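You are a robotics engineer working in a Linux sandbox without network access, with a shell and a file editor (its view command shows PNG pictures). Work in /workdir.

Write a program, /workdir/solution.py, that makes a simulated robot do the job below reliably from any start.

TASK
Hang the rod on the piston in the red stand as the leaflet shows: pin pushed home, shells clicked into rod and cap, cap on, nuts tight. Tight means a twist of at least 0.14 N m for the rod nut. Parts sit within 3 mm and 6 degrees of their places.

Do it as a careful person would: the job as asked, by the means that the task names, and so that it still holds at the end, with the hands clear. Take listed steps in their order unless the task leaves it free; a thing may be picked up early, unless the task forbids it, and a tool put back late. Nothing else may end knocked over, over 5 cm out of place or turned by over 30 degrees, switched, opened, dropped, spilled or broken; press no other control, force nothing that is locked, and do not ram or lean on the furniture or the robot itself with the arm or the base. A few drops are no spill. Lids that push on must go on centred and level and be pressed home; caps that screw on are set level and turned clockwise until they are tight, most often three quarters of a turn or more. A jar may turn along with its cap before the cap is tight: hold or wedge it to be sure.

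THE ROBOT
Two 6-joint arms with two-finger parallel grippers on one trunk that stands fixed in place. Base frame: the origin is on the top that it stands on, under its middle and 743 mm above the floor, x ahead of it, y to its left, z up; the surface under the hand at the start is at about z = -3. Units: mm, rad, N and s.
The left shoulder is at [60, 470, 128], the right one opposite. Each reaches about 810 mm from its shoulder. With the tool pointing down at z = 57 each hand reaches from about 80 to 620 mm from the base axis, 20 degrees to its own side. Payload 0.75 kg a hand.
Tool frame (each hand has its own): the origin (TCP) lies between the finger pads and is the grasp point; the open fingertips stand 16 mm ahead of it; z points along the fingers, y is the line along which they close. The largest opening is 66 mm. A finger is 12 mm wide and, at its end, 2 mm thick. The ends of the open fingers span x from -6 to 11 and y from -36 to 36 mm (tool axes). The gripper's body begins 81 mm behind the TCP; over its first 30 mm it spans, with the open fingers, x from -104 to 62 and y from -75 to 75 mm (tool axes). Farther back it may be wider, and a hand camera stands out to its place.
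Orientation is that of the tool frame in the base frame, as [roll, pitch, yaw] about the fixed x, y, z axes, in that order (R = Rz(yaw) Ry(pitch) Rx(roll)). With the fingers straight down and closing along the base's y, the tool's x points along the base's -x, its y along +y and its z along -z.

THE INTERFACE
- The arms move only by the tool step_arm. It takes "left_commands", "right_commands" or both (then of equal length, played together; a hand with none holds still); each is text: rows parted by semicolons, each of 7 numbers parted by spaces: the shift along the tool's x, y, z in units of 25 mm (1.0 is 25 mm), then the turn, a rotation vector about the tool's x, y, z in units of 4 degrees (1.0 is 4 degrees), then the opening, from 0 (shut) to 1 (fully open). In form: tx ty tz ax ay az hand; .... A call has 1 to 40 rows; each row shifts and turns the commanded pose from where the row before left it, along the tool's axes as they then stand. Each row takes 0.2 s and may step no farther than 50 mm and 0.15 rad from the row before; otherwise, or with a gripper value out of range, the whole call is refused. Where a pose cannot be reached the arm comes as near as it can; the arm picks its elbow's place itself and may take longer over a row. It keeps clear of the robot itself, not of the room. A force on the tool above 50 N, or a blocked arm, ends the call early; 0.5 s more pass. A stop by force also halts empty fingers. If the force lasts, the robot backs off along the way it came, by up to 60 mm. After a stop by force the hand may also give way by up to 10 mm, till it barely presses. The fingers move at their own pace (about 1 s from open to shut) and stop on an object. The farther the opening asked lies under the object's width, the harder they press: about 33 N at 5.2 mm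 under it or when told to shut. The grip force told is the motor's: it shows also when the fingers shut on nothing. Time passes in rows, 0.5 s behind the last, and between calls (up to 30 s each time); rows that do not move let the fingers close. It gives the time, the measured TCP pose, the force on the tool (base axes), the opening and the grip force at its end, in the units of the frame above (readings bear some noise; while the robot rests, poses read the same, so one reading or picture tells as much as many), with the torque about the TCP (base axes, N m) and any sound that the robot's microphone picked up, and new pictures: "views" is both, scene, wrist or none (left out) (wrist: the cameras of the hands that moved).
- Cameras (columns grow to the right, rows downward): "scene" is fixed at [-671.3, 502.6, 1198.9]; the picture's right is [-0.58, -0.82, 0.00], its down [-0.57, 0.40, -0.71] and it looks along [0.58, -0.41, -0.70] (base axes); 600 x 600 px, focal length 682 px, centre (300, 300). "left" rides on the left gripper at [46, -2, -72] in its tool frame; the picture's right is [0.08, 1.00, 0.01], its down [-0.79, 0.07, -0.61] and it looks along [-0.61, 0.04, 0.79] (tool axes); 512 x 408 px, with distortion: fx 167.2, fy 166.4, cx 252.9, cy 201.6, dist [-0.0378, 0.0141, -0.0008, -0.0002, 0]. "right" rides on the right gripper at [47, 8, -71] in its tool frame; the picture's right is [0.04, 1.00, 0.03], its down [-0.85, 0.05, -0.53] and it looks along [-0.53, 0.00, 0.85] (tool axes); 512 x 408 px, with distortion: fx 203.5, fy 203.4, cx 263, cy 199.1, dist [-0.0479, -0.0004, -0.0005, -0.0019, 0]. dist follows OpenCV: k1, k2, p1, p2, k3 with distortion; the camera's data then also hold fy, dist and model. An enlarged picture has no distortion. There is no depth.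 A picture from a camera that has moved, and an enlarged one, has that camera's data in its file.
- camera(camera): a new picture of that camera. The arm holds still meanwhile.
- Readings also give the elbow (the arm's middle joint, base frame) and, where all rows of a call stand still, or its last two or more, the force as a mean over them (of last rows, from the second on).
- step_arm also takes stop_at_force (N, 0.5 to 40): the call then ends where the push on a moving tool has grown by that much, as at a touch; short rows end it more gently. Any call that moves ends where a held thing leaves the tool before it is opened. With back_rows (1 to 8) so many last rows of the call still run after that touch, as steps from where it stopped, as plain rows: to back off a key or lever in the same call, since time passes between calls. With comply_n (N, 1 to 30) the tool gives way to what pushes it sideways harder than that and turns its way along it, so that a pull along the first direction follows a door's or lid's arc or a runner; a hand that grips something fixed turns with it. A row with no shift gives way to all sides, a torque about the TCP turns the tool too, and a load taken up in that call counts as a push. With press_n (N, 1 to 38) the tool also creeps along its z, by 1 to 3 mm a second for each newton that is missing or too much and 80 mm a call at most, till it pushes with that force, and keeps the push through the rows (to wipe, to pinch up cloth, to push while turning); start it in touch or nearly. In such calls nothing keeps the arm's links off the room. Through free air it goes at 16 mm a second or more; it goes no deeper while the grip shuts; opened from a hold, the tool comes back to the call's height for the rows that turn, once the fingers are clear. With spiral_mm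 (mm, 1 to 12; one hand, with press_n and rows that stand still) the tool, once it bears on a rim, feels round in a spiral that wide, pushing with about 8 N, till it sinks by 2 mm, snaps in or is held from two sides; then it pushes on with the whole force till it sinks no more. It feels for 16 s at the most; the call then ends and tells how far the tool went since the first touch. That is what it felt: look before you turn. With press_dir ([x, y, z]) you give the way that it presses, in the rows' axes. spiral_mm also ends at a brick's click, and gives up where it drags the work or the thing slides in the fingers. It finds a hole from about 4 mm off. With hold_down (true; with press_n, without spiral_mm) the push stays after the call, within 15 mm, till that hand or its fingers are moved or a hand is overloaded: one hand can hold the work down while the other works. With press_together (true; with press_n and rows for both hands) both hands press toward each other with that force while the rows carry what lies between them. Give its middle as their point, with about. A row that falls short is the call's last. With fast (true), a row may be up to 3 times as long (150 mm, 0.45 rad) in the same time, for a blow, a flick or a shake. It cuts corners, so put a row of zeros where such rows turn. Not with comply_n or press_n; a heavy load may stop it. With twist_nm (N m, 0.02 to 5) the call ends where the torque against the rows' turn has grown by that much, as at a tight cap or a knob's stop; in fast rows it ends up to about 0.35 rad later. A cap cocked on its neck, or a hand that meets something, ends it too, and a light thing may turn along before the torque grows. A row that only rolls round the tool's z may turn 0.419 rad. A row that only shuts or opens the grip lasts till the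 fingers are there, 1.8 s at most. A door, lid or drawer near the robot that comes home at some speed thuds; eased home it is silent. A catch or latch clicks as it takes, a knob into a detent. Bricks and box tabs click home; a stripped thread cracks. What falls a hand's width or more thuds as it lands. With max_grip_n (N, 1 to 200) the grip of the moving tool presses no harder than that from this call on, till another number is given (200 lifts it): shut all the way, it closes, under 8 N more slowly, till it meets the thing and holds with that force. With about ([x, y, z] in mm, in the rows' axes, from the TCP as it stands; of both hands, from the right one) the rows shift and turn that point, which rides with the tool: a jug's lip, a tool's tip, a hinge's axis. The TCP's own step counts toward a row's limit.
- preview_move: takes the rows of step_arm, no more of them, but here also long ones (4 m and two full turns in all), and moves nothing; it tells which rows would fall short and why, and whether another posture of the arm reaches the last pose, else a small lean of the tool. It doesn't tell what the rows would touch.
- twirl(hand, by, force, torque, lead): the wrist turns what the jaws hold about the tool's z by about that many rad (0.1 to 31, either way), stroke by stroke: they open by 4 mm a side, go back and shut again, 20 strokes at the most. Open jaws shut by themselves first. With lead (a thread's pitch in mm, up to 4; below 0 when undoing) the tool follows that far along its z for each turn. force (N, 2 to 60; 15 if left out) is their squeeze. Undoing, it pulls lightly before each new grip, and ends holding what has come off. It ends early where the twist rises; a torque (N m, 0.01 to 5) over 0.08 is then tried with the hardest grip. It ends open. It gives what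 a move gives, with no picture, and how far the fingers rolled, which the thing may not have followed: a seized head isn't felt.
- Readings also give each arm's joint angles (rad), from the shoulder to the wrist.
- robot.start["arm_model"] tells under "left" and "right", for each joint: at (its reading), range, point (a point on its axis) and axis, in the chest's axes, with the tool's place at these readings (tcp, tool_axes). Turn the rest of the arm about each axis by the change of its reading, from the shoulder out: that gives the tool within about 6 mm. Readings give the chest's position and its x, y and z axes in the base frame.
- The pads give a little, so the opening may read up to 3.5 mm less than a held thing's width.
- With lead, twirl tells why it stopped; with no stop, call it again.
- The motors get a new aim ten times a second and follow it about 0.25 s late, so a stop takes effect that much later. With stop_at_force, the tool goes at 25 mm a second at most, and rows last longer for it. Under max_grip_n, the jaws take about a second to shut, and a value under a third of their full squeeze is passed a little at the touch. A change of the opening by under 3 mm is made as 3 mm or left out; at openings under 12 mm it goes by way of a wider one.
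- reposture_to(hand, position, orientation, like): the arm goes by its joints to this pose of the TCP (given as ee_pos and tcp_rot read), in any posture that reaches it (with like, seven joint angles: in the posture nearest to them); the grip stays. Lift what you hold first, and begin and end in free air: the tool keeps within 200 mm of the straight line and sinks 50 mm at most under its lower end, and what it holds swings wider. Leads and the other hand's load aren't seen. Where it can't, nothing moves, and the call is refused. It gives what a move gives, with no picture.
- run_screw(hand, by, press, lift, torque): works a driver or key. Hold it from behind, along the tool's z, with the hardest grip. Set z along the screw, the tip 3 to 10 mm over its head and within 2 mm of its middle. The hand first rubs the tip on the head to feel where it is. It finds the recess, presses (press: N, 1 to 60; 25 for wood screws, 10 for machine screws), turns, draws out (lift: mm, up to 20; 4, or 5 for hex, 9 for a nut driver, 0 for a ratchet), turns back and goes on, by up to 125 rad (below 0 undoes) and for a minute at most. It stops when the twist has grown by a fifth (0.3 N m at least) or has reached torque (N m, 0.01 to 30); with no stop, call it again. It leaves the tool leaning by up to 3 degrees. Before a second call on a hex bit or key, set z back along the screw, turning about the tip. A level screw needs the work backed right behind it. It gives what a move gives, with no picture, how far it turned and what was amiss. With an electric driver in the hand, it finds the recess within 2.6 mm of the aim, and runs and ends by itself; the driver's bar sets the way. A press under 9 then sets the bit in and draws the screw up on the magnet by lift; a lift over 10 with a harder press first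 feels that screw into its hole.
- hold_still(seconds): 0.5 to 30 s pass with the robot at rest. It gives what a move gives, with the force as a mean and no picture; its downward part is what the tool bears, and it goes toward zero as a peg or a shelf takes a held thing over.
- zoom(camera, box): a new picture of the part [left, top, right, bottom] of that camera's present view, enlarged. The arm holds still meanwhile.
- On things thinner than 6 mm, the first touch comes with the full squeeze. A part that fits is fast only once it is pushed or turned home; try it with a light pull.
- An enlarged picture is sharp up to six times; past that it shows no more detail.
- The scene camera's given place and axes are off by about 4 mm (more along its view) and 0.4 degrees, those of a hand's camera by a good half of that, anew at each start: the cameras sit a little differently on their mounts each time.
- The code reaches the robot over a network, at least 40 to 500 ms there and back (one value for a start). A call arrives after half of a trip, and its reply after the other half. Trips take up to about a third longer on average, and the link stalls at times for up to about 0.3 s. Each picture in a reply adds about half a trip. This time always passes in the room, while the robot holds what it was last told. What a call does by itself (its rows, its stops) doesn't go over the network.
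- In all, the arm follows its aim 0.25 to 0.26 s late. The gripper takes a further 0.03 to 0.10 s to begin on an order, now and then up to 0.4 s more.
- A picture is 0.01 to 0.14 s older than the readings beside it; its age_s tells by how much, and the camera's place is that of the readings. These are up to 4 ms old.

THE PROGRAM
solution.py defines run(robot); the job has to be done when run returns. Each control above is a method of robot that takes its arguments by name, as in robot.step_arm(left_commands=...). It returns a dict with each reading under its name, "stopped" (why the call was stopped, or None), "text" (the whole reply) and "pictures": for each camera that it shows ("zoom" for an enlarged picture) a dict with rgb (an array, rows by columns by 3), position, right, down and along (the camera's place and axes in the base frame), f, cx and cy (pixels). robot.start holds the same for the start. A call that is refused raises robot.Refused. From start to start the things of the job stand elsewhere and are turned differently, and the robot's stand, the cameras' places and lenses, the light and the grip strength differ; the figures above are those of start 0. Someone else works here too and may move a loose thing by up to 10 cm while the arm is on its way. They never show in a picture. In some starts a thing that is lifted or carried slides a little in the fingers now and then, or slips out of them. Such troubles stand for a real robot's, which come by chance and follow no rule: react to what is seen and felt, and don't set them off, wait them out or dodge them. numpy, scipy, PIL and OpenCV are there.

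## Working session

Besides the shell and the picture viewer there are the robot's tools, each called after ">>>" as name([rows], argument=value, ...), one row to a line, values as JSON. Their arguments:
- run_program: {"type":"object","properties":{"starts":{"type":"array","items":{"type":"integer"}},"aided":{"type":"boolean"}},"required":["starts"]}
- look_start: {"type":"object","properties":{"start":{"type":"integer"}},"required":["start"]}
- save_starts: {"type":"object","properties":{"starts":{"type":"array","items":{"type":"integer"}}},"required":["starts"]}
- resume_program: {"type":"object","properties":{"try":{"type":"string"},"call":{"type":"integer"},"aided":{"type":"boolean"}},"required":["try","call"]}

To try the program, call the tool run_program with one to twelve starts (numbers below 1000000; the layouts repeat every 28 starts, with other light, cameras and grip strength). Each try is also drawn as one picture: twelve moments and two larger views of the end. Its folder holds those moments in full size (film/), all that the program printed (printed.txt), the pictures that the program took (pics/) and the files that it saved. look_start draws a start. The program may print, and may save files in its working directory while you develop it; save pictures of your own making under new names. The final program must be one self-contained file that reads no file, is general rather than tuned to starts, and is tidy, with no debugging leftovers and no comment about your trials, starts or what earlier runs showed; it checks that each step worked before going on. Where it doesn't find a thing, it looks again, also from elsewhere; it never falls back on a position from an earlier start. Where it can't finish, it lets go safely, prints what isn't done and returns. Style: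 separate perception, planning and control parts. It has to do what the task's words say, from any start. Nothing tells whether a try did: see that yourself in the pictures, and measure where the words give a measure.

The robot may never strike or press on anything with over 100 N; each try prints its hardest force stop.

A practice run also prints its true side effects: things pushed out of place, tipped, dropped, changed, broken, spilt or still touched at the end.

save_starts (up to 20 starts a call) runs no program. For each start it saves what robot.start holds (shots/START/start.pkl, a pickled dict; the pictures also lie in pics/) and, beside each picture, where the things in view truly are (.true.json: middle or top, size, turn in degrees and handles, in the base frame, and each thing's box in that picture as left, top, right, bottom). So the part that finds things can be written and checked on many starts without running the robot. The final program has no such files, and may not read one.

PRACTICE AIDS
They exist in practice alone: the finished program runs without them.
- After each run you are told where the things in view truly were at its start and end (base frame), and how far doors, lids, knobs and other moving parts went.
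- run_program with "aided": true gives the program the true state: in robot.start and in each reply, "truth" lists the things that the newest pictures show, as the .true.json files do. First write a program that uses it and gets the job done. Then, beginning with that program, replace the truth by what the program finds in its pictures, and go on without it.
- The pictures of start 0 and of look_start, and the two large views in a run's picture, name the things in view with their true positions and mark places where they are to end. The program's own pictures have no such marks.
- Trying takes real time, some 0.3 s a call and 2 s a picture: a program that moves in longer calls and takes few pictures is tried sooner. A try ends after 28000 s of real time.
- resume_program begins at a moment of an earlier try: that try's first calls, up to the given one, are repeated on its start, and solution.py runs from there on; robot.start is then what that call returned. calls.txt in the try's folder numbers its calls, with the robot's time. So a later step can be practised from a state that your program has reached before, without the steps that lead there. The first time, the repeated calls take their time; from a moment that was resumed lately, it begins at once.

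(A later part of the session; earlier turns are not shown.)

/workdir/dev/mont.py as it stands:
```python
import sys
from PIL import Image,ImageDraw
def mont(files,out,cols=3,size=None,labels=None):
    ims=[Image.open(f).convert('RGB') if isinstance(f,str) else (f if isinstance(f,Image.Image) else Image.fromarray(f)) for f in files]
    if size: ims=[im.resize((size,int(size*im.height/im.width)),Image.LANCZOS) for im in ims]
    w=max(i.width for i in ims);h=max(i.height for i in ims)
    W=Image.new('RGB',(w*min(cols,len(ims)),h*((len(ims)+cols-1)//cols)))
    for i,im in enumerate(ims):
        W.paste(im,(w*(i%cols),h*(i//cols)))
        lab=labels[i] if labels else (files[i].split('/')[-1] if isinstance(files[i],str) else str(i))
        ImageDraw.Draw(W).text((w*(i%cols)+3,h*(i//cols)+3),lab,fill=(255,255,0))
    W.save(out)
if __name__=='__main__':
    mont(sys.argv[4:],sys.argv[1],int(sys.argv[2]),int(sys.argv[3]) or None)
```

View /workdir/view/a.png

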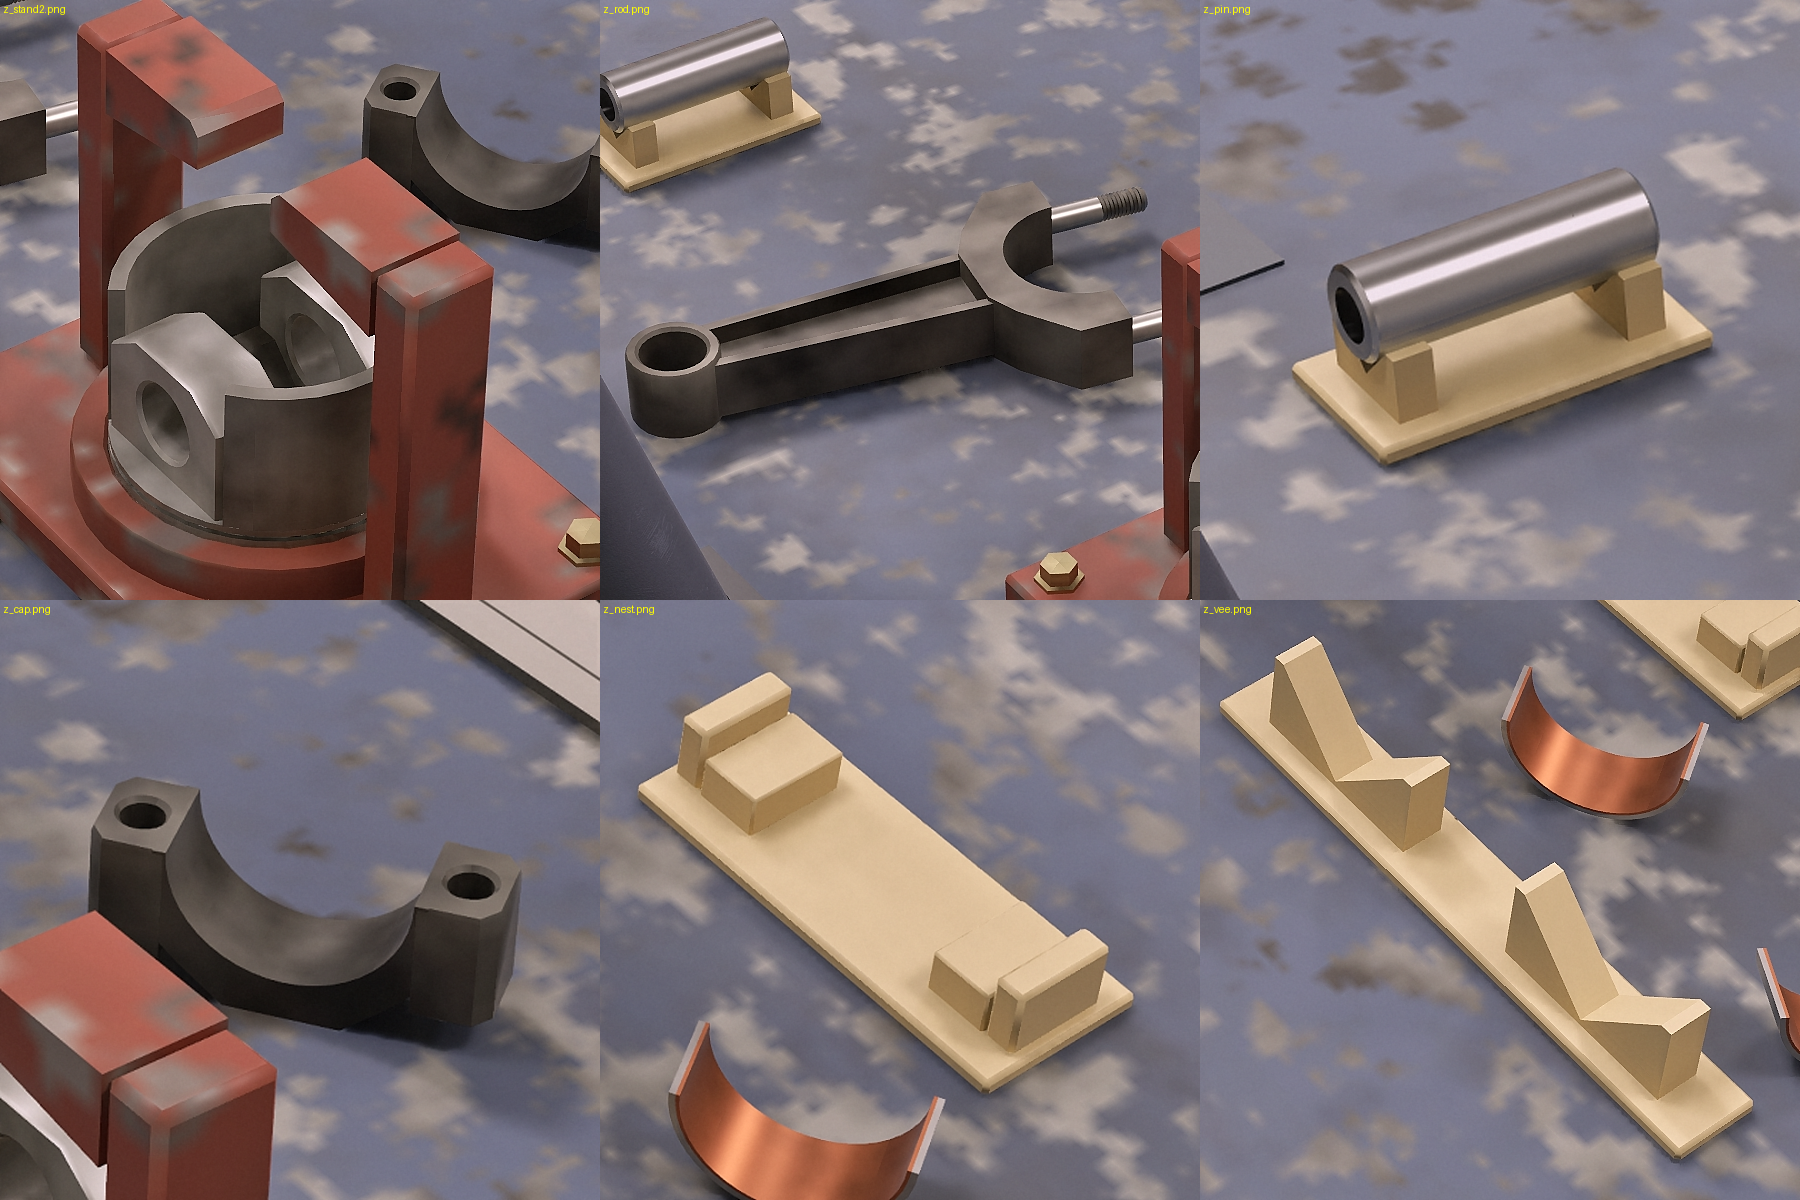

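View /workdir/view/b.png

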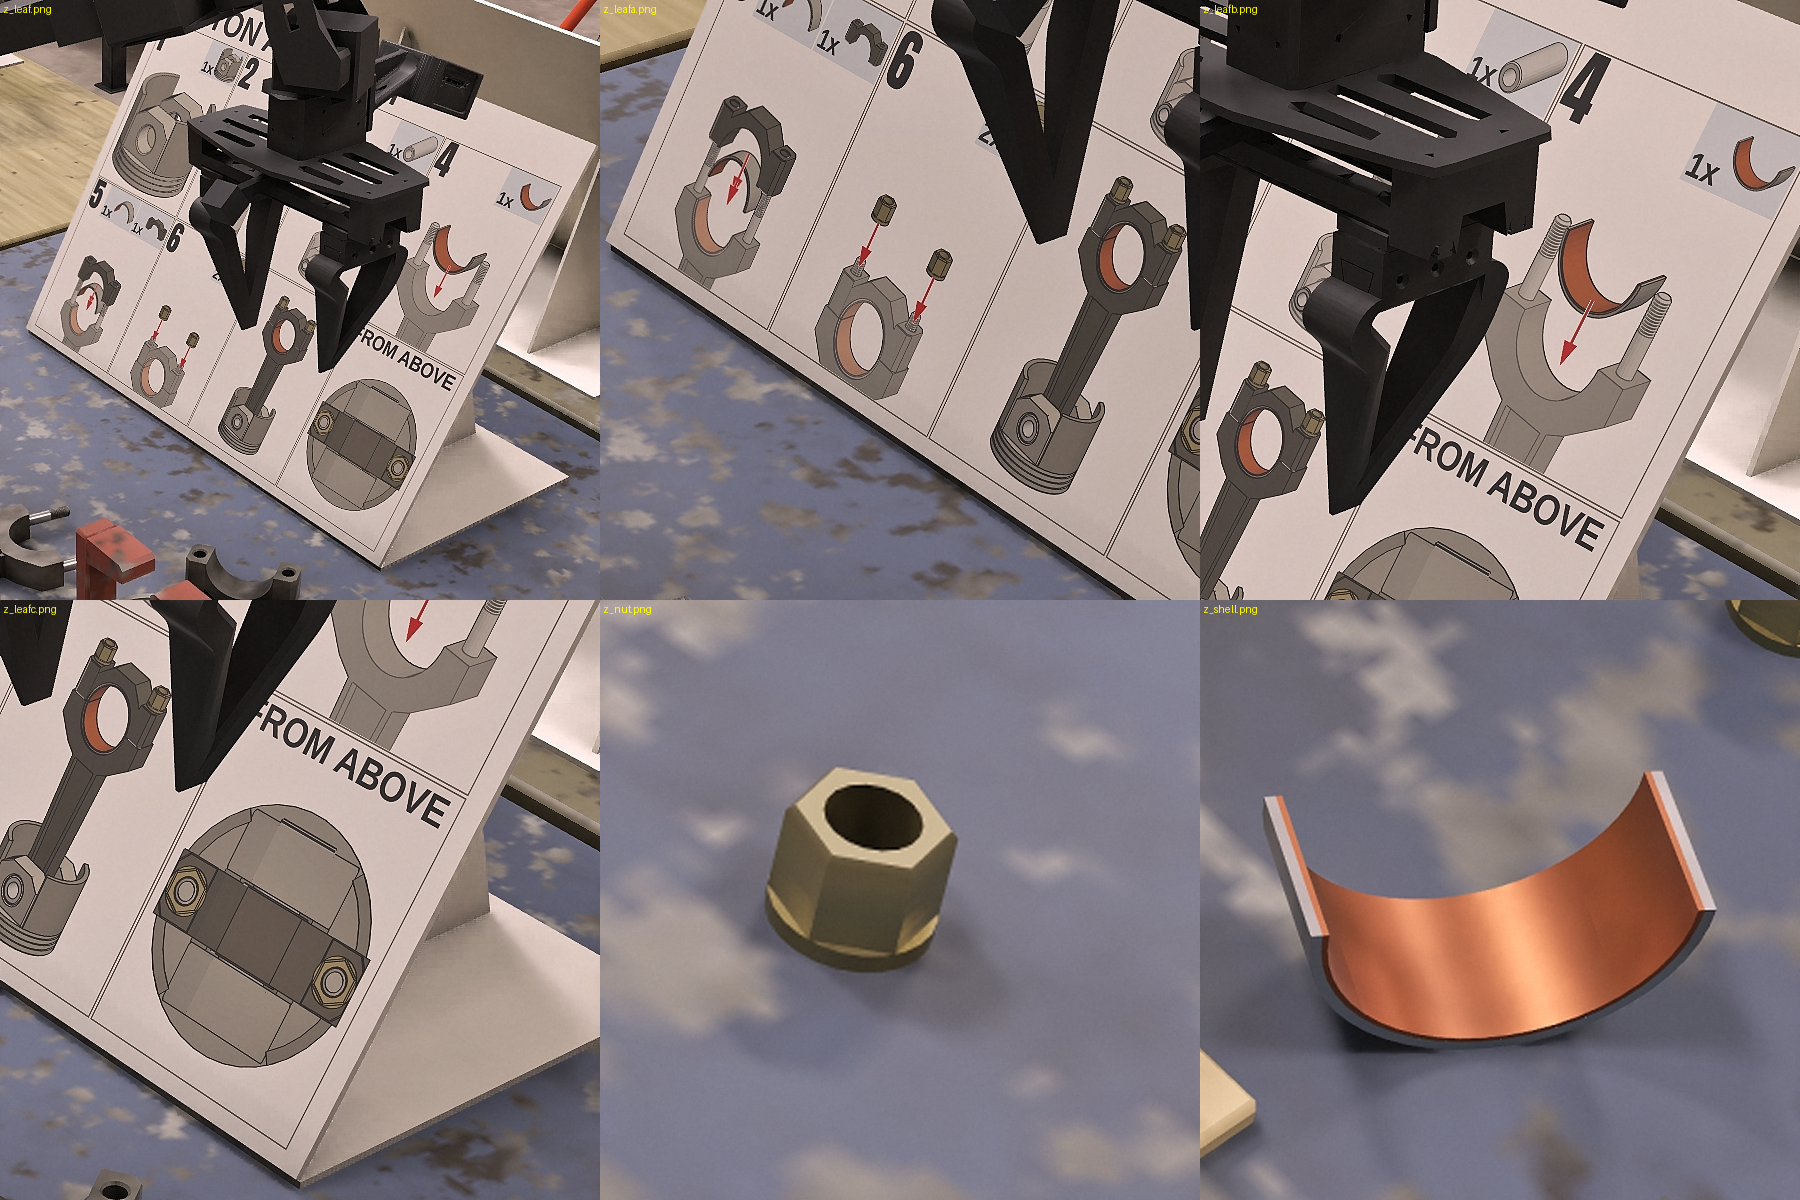

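```bash
cd /workdir; cat > solution.py <<'E'
import numpy as np, pickle, os, time, sys
from PIL import Image
from scipy.spatial.transform import Rotation as Ro
def T_of(r,h):
    T=np.eye(4);T[:3,:3]=Ro.from_euler('xyz',r[h+'_tcp_rot']).as_matrix();T[:3,3]=r[h+'_ee_pos'];return T
def rows(A,B,g,step=25,ang=0.12):
    rv=Ro.from_matrix(A[:3,:3].T@B[:3,:3]).as_rotvec();d=B[:3,3]-A[:3,3]
    n=int(max(1,np.ceil(np.linalg.norm(d)/step),np.ceil(np.linalg.norm(rv)/ang)))
    out=[];R=A[:3,:3]
    for i in range(n):
        t=R.T@d/n/25;a=np.degrees(rv/n)/4
        out.append(' '.join('%.5f'%x for x in [*t,*a,g]));R=R@Ro.from_rotvec(rv/n).as_matrix()
    return out
def run(robot):
    print(os.getcwd(),os.path.exists('/workdir/dev/mont.py'),os.cpu_count())
    r=robot.start;h='right';C=T_of(r,h)
    t0=time.time()
    def go(B,g=1,extra=0,**k):
        nonlocal C,r
        rs=rows(C,B,g)+['0 0 0 0 0 0 %g'%g]*extra
        r=robot.step_arm(**{h+'_commands':';'.join(rs)},**k);C=B.copy()
        M=T_of(r,h)
        print('%.1f'%(time.time()-t0),r['t'],'cmd',C[:3,3].round(1),'err',(M[:3,3]-C[:3,3]).round(1),np.degrees(Ro.from_matrix(M[:3,:3]@C[:3,:3].T).as_rotvec()).round(2),'F',r[h+'_wrist_force'],r[h+'_joint angles'],r['stopped'])
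    def sh(d):
        B=C.copy();B[:3,3]+=d;return B
    for i in range(3): go(C)
    B=C.copy();B[:3,3]=[250,-200,150];B[:3,:3]=np.diag([-1,1,-1.]);go(B)
    print(r['text'])
    for i in range(3): go(C)
    for ax in range(3):
        for s in (1,-1):
            for i in range(8):
                d=np.zeros(3);d[ax]=s;go(sh(d))
            print()
    p=robot.preview_move(right_commands='10 0 0 0 0 0 1;-30 0 0 0 0 0 1');print(p)
    sc=robot.start['pictures']['scene']
    def zoom(P,half,name):
        d=np.array(P)-sc['position'];z=d@sc['along'];u=sc['cx']+sc['f']*(d@sc['right'])/z;v=sc['cy']+sc['f']*(d@sc['down'])/z;w=half*sc['f']/z
        q=robot.zoom(camera='scene',box=[int(u-w),int(v-w),int(u+w),int(v+w)]);Image.fromarray(q['pictures']['zoom']['rgb']).save(name+'.png');print(q['text'])
    for i,yaw in enumerate([-37,8,53,98,143]):
        B=C.copy();B[:3,:3]=Ro.from_euler('z',yaw,degrees=True).as_matrix()@np.diag([-1,1,-1.]);go(B,g=1 if i!=4 else 0,views='wrist')
        zoom(C[:3,3]+[0,0,70],130,f'g{i}')
    print(r['text'])
    q=robot.camera(camera='right');print(q['text'],q.keys())
E
```

```text
(no output)
```

>>> run_program(starts=[4], aided=true)

```text
start 4: the program ran to its end; ended at 88 s after 67 calls; force stops 0; side effects: none; picture: runs/004_start4/film.png
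truly, at the start (base frame, mm): studded rod middle [174.0, 174.0, 10.0], turned 167.0 degrees; wrist pin middle [183.0, 309.0, 21.0], turned -92.0 degrees; rod cap middle [302.0, 42.0, 15.0], turned -147.0 degrees; bearing shell middle [180.0, -243.0, 11.0], turned 28.0 degrees; bearing shell middle [172.0, -330.0, 11.0], turned -123.0 degrees; rod nut middle [347.0, -216.0, 5.0], turned 68.0 degrees; rod nut middle [244.0, -318.0, 5.0], turned 40.0 degrees; bare piston middle [181.0, -12.0, 38.0], turned 178.0 degrees; leaflet middle [495.0, 219.0, 133.0], turned -91.0 degrees
truly, at the end (base frame, mm): studded rod middle [174.0, 174.0, 10.0], turned 167.0 degrees; wrist pin middle [183.0, 309.0, 21.0], turned -92.0 degrees; rod cap middle [302.0, 42.0, 15.0], turned -147.0 degrees; bearing shell middle [180.0, -243.0, 11.0], turned 28.0 degrees; bearing shell middle [172.0, -330.0, 11.0], turned -123.0 degrees; rod nut middle [347.0, -216.0, 5.0], turned 68.0 degrees; rod nut middle [244.0, -318.0, 5.0], turned 40.0 degrees; bare piston middle [181.0, -12.0, 38.0], turned 178.0 degrees; leaflet middle [495.0, 219.0, 133.0], turned -91.0 degrees
22.0]}, {'name': 'bearing shell', 'centre': [172.0, -330.0, 11.0], 'size': [19.0, 45.0, 22.0], 'yaw': -123.0, 'tilt': 0, 'foot_top_z': [0.0, 22.0]}, {'name': 'rod nut', 'centre': [347.0, -216.0, 5.0], 'size': [13.0, 15.0, 12.0], 'yaw': 68.0, 'tilt': 0, 'foot_top_z': [0.0, 11.0]}, {'name': 'rod nut', 'centre': [244.0, -318.0, 5.0], 'size': [13.0, 15.0, 12.0], 'yaw': 40.0, 'tilt': 0, 'foot_top_z': [0.0, 11.0]}, {'name': 'bare piston', 'centre': [181.0, -12.0, 38.0], 'size': [75.0, 75.0, 53.0], 'yaw': 178.0, 'tilt': 0, 'foot_top_z': [11.0, 65.0]}, {'name': 'leaflet', 'centre': [495.0, 219.0, 133.0], 'size': [422.0, 194.0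, 267.0], 'yaw': -91.0, 'tilt': 0, 'foot_top_z': [0.0, 266.0]}], 'pictures': {}}
32.4 71.2 cmd [ 250. -200.  150.] err [ 1.   1.3 -0.4] [-0.26 -0.31  0.3 ] F [1.4, 1.7, 0.2] [0.962, -0.056, 0.0, 1.901, -0.005, 1.295, 1.602] None
2.54 times; it has an f, cx and cy of its own
34.9 74.7 cmd [ 250. -200.  150.] err [ 0.7  1.  -0.9] [-0.24 -0.21 -0.29] F [1.9, 3.0, 0.7] [0.962, -0.056, 0.0, 1.902, -0.005, 1.295, 0.827] None
2.54 times; it has an f, cx and cy of its own
37.5 78.3 cmd [ 250. -200.  150.] err [ 0.6  1.  -0.9] [-0.19 -0.26 -0.2 ] F [2.1, 3.6, 1.2] [0.962, -0.056, 0.0, 1.902, -0.005, 1.295, 0.04] None
2.54 times; it has an f, cx and cy of its own
40.2 82.0 cmd [ 250. -200.  150.] err [ 0.7  1.1 -0.9] [-0.2  -0.24 -0.28] F [1.0, 3.1, 0.8] [0.962, -0.056, 0.0, 1.902, -0.005, 1.295, -0.744] None
2.54 times; it has an f, cx and cy of its own
42.8 85.6 cmd [ 250. -200.  150.] err [ 0.6  1.1 -0.9] [-0.19 -0.21 -0.13] F [1.0, 2.9, 0.9] [0.962, -0.056, 0.0, 1.902, -0.005, 1.295, -1.532] None
2.54 times; it has an f, cx and cy of its own
t: 85.6
left_ee_pos: [288.7, 6.3, 235.1]
left_tcp_rot: [3.131, -0.003, 3.135]
left_wrist_force: [-1.3, 2.6, -0.7]
left_wrist_torque: [-0.06, 0.03, 0.0]
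left_width: 66.0
left_finger_force: 0.0
left_joint angles: [1.114, 0.745, 0.0, 0.391, 0.0, 2.016, 1.105]
left_elbow: [168.9, 247.9, 307.9]
right_ee_pos: [250.6, -198.9, 149.1]
right_tcp_rot: [-3.142, -0.005, -0.648]
right_wrist_force: [1.0, 2.9, 0.9]
right_wrist_torque: [0.05, -0.04, -0.09]
right_width: 0.0
right_finger_force: 26.2
right_joint angles: [0.962, -0.056, 0.0, 1.902, -0.005, 1.295, -1.532]
right_elbow: [85.0, -435.0, 431.0]
right joints allow a turn about the tool's z of: [4.538, -1.396]
chest position: [0.2, -0.0, 128.0]
chest axes: [[1.0, 0.0, 0.0], [0.0, 1.0, 0.0], [0.0, 0.0, 1.0]]
taken dict_keys(['stopped', 'text', 'taken', 'truth', 'pictures'])
```

```bash
cd /workdir/runs/004_start4; cut -c1-330 printed.txt | sed -n '1,5p;26,86p' | cut -c1-200; python3 ../../dev/mont.py ../../view/a.png 3 0 g0.png g1.png g2.png g3.png g4.png $(ls pics/*right.png | tail -1)
```

```text
/workdir/runs/004_start4 True 2
0.5 1.0 cmd [ 312.6 -341.3  307.3] err [0. 0. 0.] [0. 0. 0.] F [0.5, -0.5, -0.1] [0.471, -0.208, 0.0, 1.532, 0.0, 1.838, 0.471] None
1.0 2.2 cmd [ 312.6 -341.3  307.3] err [0. 0. 0.] [0. 0. 0.] F [1.2, -0.3, 0.5] [0.471, -0.208, 0.0, 1.532, 0.0, 1.838, 0.471] None
1.4 3.4 cmd [ 312.6 -341.3  307.3] err [0. 0. 0.] [0. 0. 0.] F [-0.1, 0.9, 1.2] [0.471, -0.208, 0.0, 1.532, 0.0, 1.838, 0.471] None
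2.7 6.2 cmd [ 250. -200.  150.] err [2.4 1.  3.4] [ 0.21 -0.4   0.09] F [0.7, 0.1, 2.2] [0.955, -0.059, 0.0, 1.894, -0.003, 1.302, 0.953] None
3.4 7.4 cmd [ 250. -200.  150.] err [2.5 1.2 3.1] [ 0.32 -0.4   0.09] F [1.0, 0.8, 1.5] [0.955, -0.059, 0.0, 1.894, -0.003, 1.3, 0.955] None
3.8 8.6 cmd [ 250. -200.  150.] err [2.5 1.2 3.1] [ 0.32 -0.4   0.09] F [1.0, -0.5, 2.9] [0.955, -0.059, 0.0, 1.894, -0.003, 1.3, 0.955] None
4.3 9.8 cmd [ 250. -200.  150.] err [2.5 1.2 3.1] [ 0.32 -0.4   0.09] F [1.6, 0.4, 2.1] [0.955, -0.059, 0.0, 1.894, -0.003, 1.3, 0.955] None
4.8 11.0 cmd [ 251. -200.  150.] err [1.5 1.2 2.9] [ 0.21 -0.4   0.09] F [0.9, -0.3, 1.9] [0.955, -0.059, 0.0, 1.894, -0.003, 1.3, 0.955] None
5.3 12.3 cmd [ 252. -200.  150.] err [1.1 1.9 1.8] [ 0.21 -0.4   0.09] F [0.1, 0.7, 1.5] [0.955, -0.054, 0.0, 1.894, -0.003, 1.299, 0.955] None
6.0 13.5 cmd [ 253. -200.  150.] err [0.1 2.  1.8] [ 0.21 -0.4   0.09] F [-0.7, 1.5, 1.2] [0.956, -0.054, 0.0, 1.894, -0.003, 1.297, 0.955] None
6.5 14.7 cmd [ 254. -200.  150.] err [-0.9  2.1  1.5] [ 0.09 -0.29  0.32] F [-1.2, -0.6, 0.2] [0.956, -0.054, 0.0, 1.894, -0.003, 1.299, 0.951] None
7.0 15.9 cmd [ 255. -200.  150.] err [-1.4  1.8  0.4] [-0.09 -0.23  0.32] F [-2.1, -1.0, 0.4] [0.953, -0.051, 0.0, 1.894, -0.003, 1.299, 0.948] None
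7.4 17.1 cmd [ 256. -200.  150.] err [-1.7  1.1  0.4] [-0.09 -0.23  0.32] F [-2.9, -2.3, -0.4] [0.951, -0.051, 0.0, 1.894, -0.003, 1.299, 0.946] None
7.9 18.3 cmd [ 257. -200.  150.] err [-1.7  0.  -0.2] [-0.21 -0.12  0.32] F [-3.1, -3.0, -1.7] [0.946, -0.049, 0.0, 1.892, -0.003, 1.3, 0.942] None
8.6 19.6 cmd [ 258. -200.  150.] err [-2.6  0.  -0.2] [-0.21 -0.12  0.32] F [-4.3, -3.2, -1.4] [0.946, -0.049, 0.0, 1.892, -0.003, 1.3, 0.942] None

9.0 20.7 cmd [ 257. -200.  150.] err [-1.6  0.  -0.2] [-0.21 -0.12  0.32] F [-2.2, -1.0, 0.1] [0.946, -0.049, 0.0, 1.894, -0.003, 1.3, 0.941] None
9.5 22.0 cmd [ 256. -200.  150.] err [-0.6 -0.1 -0.2] [-0.21 -0.12  0.32] F [-1.6, -0.9, -0.3] [0.946, -0.049, 0.0, 1.894, -0.003, 1.3, 0.941] None
10.0 23.2 cmd [ 255. -200.  150.] err [ 0.4 -0.1 -0.3] [-0.21 -0.12  0.32] F [0.4, -0.2, 0.4] [0.946, -0.049, 0.0, 1.894, -0.003, 1.299, 0.941] None
10.5 24.4 cmd [ 254. -200.  150.] err [ 1.5 -0.2 -0.3] [-0.21 -0.11  0.21] F [1.8, 2.1, 0.6] [0.946, -0.049, 0.0, 1.894, -0.003, 1.299, 0.942] None
11.1 25.6 cmd [ 253. -200.  150.] err [ 2.5 -0.2 -0.3] [-0.21 -0.11  0.21] F [2.1, 2.7, 0.9] [0.946, -0.049, 0.0, 1.894, -0.003, 1.299, 0.942] None
11.6 26.9 cmd [ 252. -200.  150.] err [ 3.4 -0.6 -0.9] [-0.32  0.   -0.02] F [2.7, 3.6, 1.2] [0.946, -0.049, 0.0, 1.895, -0.003, 1.299, 0.946] None
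12.1 28.1 cmd [ 251. -200.  150.] err [ 3.7  0.1 -1.1] [-0.32  0.   -0.02] F [3.0, 3.8, 1.3] [0.948, -0.049, 0.0, 1.895, -0.003, 1.299, 0.948] None
12.6 29.3 cmd [ 250. -200.  150.] err [ 3.1  0.2 -1.2] [-0.38 -0.    0.02] F [4.9, 3.4, 0.6] [0.951, -0.049, 0.0, 1.897, -0.003, 1.299, 0.951] None

13.1 30.5 cmd [ 250. -199.  150.] err [ 3.1 -0.8 -1.3] [-0.38 -0.    0.02] F [4.6, 4.2, 0.4] [0.951, -0.049, 0.0, 1.897, -0.003, 1.299, 0.951] None
13.8 31.9 cmd [ 250. -198.  150.] err [ 2.5 -1.2 -1.1] [-0.38 -0.    0.02] F [2.7, 0.0, 0.1] [0.955, -0.049, 0.0, 1.897, -0.003, 1.299, 0.953] None
14.3 33.1 cmd [ 250. -197.  150.] err [ 1.8 -1.8 -1.4] [-0.38 -0.    0.02] F [-0.6, -0.5, -1.7] [0.956, -0.049, 0.0, 1.897, -0.003, 1.3, 0.956] None
14.8 34.3 cmd [ 250. -196.  150.] err [ 1.8 -2.8 -1.4] [-0.38 -0.    0.02] F [-0.3, -0.9, -1.8] [0.956, -0.049, 0.0, 1.897, -0.003, 1.3, 0.956] None
15.3 35.6 cmd [ 250. -195.  150.] err [ 1.3 -3.6 -1.2] [-0.38 -0.    0.02] F [-0.6, -2.6, -0.7] [0.958, -0.049, 0.0, 1.897, -0.003, 1.3, 0.958] None
16.0 36.9 cmd [ 250. -194.  150.] err [ 1.4 -3.2 -0.8] [-0.32 -0.    0.03] F [-2.5, -5.9, -2.2] [0.962, -0.047, 0.0, 1.892, -0.003, 1.302, 0.962] None
16.5 38.1 cmd [ 250. -193.  150.] err [ 0.9 -3.8 -1.3] [-0.38  0.11  0.03] F [-2.2, -5.5, -0.9] [0.963, -0.045, 0.0, 1.892, -0.003, 1.302, 0.963] None
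17.0 39.3 cmd [ 250. -192.  150.] err [ 1.5 -3.9 -0.8] [-0.38 -0.    0.03] F [-3.8, -5.8, -2.4] [0.963, -0.042, 0.0, 1.887, -0.003, 1.302, 0.963] None

17.4 40.5 cmd [ 250. -193.  150.] err [ 1.5 -2.9 -0.8] [-0.38 -0.    0.03] F [-0.8, -2.9, -1.0] [0.963, -0.042, 0.0, 1.888, -0.003, 1.302, 0.963] None
18.0 41.8 cmd [ 250. -194.  150.] err [ 1.5 -1.9 -0.9] [-0.38 -0.    0.03] F [0.1, -0.8, -0.9] [0.963, -0.042, 0.0, 1.888, -0.003, 1.302, 0.963] None
18.7 43.0 cmd [ 250. -195.  150.] err [ 1.5 -0.9 -0.9] [-0.38 -0.    0.03] F [1.7, 0.7, 1.3] [0.963, -0.042, 0.0, 1.888, -0.003, 1.302, 0.963] None
19.2 44.3 cmd [ 250. -196.  150.] err [ 1.5  0.1 -0.9] [-0.38 -0.    0.03] F [0.6, 0.6, -0.9] [0.963, -0.042, 0.0, 1.888, -0.003, 1.302, 0.963] None
19.7 45.5 cmd [ 250. -197.  150.] err [ 1.5  1.1 -0.9] [-0.38 -0.    0.03] F [2.4, 2.2, -0.5] [0.963, -0.042, 0.0, 1.888, -0.003, 1.302, 0.963] None
20.2 46.7 cmd [ 250. -198.  150.] err [ 1.4  2.  -1.1] [-0.38 -0.    0.03] F [3.3, 5.6, 1.5] [0.963, -0.042, 0.0, 1.888, -0.003, 1.302, 0.962] None
20.8 48.0 cmd [ 250. -199.  150.] err [ 0.6  2.  -2.1] [-0.49  0.11  0.21] F [3.7, 5.8, 0.5] [0.963, -0.044, 0.0, 1.895, -0.003, 1.3, 0.958] None
21.5 49.2 cmd [ 250. -200.  150.] err [ 0.5  2.7 -1.2] [-0.44 -0.    0.21] F [3.1, 6.4, -0.3] [0.963, -0.047, 0.0, 1.895, -0.003, 1.3, 0.958] None

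22.0 50.4 cmd [ 250. -200.  151.] err [ 0.5  2.7 -2.2] [-0.44 -0.    0.21] F [3.2, 4.8, 1.1] [0.963, -0.047, 0.0, 1.895, -0.003, 1.3, 0.958] None
22.5 51.6 cmd [ 250. -200.  152.] err [ 0.2  2.3 -2.9] [-0.44  0.11  0.21] F [2.3, 4.6, 0.1] [0.963, -0.049, 0.0, 1.895, -0.003, 1.302, 0.958] None
23.1 52.9 cmd [ 250. -200.  153.] err [-0.4  1.6 -3.8] [-0.72  0.23  0.21] F [0.5, 3.2, -1.8] [0.963, -0.049, 0.0, 1.895, -0.003, 1.307, 0.958] None
23.6 54.0 cmd [ 250. -200.  154.] err [-0.5  1.1 -4.8] [-0.78  0.29  0.21] F [1.4, 3.0, -2.2] [0.963, -0.049, 0.0, 1.895, -0.003, 1.311, 0.958] None
24.3 55.2 cmd [ 250. -200.  155.] err [-1.2  0.5 -4.7] [-0.78  0.29  0.21] F [0.9, 2.7, -1.6] [0.963, -0.052, 0.0, 1.895, -0.003, 1.314, 0.958] None
24.9 56.5 cmd [ 250. -200.  156.] err [-1.6 -0.2 -5.8] [-1.01  0.51  0.32] F [-0.5, 1.6, -1.9] [0.963, -0.052, 0.0, 1.895, -0.003, 1.318, 0.958] None
25.4 57.6 cmd [ 250. -200.  157.] err [-1.6 -0.3 -6.8] [-1.01  0.51  0.32] F [-0.4, 1.5, -3.2] [0.963, -0.052, 0.0, 1.895, -0.003, 1.318, 0.958] None
25.9 58.8 cmd [ 250. -200.  158.] err [-2.2 -0.9 -6.9] [-1.07  0.51  0.27] F [-0.8, 1.4, -2.6] [0.963, -0.054, 0.0, 1.895, -0.003, 1.321, 0.958] None

26.4 60.0 cmd [ 250. -200.  157.] err [-2.2 -0.9 -5.7] [-1.07  0.51  0.27] F [-0.2, 2.6, -3.4] [0.963, -0.054, 0.0, 1.895, -0.003, 1.321, 0.958] None
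27.1 61.2 cmd [ 250. -200.  156.] err [-2.1 -0.8 -4.7] [-1.01  0.51  0.32] F [0.2, 1.7, -2.0] [0.963, -0.054, 0.0, 1.895, -0.003, 1.321, 0.958] None
27.6 62.4 cmd [ 250. -200.  155.] err [-1.7 -0.3 -3.7] [-0.89  0.4   0.32] F [0.3, 2.9, -1.0] [0.963, -0.054, 0.0, 1.895, -0.003, 1.318, 0.958] None
28.2 63.7 cmd [ 250. -200.  154.] err [-0.9  0.7 -2.8] [-0.61  0.23  0.26] F [1.7, 3.6, -0.5] [0.963, -0.054, 0.0, 1.895, -0.003, 1.311, 0.958] None
28.7 64.9 cmd [ 250. -200.  153.] err [-0.8  0.7 -1.8] [-0.49  0.11  0.26] F [0.8, 3.1, 0.0] [0.963, -0.054, 0.0, 1.895, -0.003, 1.311, 0.958] None
29.2 66.1 cmd [ 250. -200.  152.] err [-0.3  1.4 -0.8] [-0.38 -0.    0.26] F [1.9, 3.8, -0.2] [0.963, -0.054, 0.0, 1.895, -0.003, 1.307, 0.958] None
30.0 67.3 cmd [ 250. -200.  151.] err [0.  1.9 0.3] [-0.21 -0.12  0.32] F [-0.2, 2.2, 0.2] [0.963, -0.054, 0.0, 1.895, -0.003, 1.304, 0.958] None
30.5 68.5 cmd [ 250. -200.  150.] err [0.1 2.1 0.9] [-0.09 -0.17  0.32] F [2.0, 3.4, 1.7] [0.963, -0.054, 0.0, 1.895, -0.003, 1.3, 0.958] None

{'stopped': None, 'text': 'right hand would fall short: row 2 (row 2: the arm is stretched; short by 201.0 mm and 0.0 rad; no clear posture reaches the last pose from here)', 'right hand would fall sh
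32.4 71.2 cmd [ 250. -200.  150.] err [ 1.   1.3 -0.4] [-0.26 -0.31  0.3 ] F [1.4, 1.7, 0.2] [0.962, -0.056, 0.0, 1.901, -0.005, 1.295, 1.602] None
2.54 times; it has an f, cx and cy of its own
34.9 74.7 cmd [ 250. -200.  150.] err [ 0.7  1.  -0.9] [-0.24 -0.21 -0.29] F [1.9, 3.0, 0.7] [0.962, -0.056, 0.0, 1.902, -0.005, 1.295, 0.827] None
```

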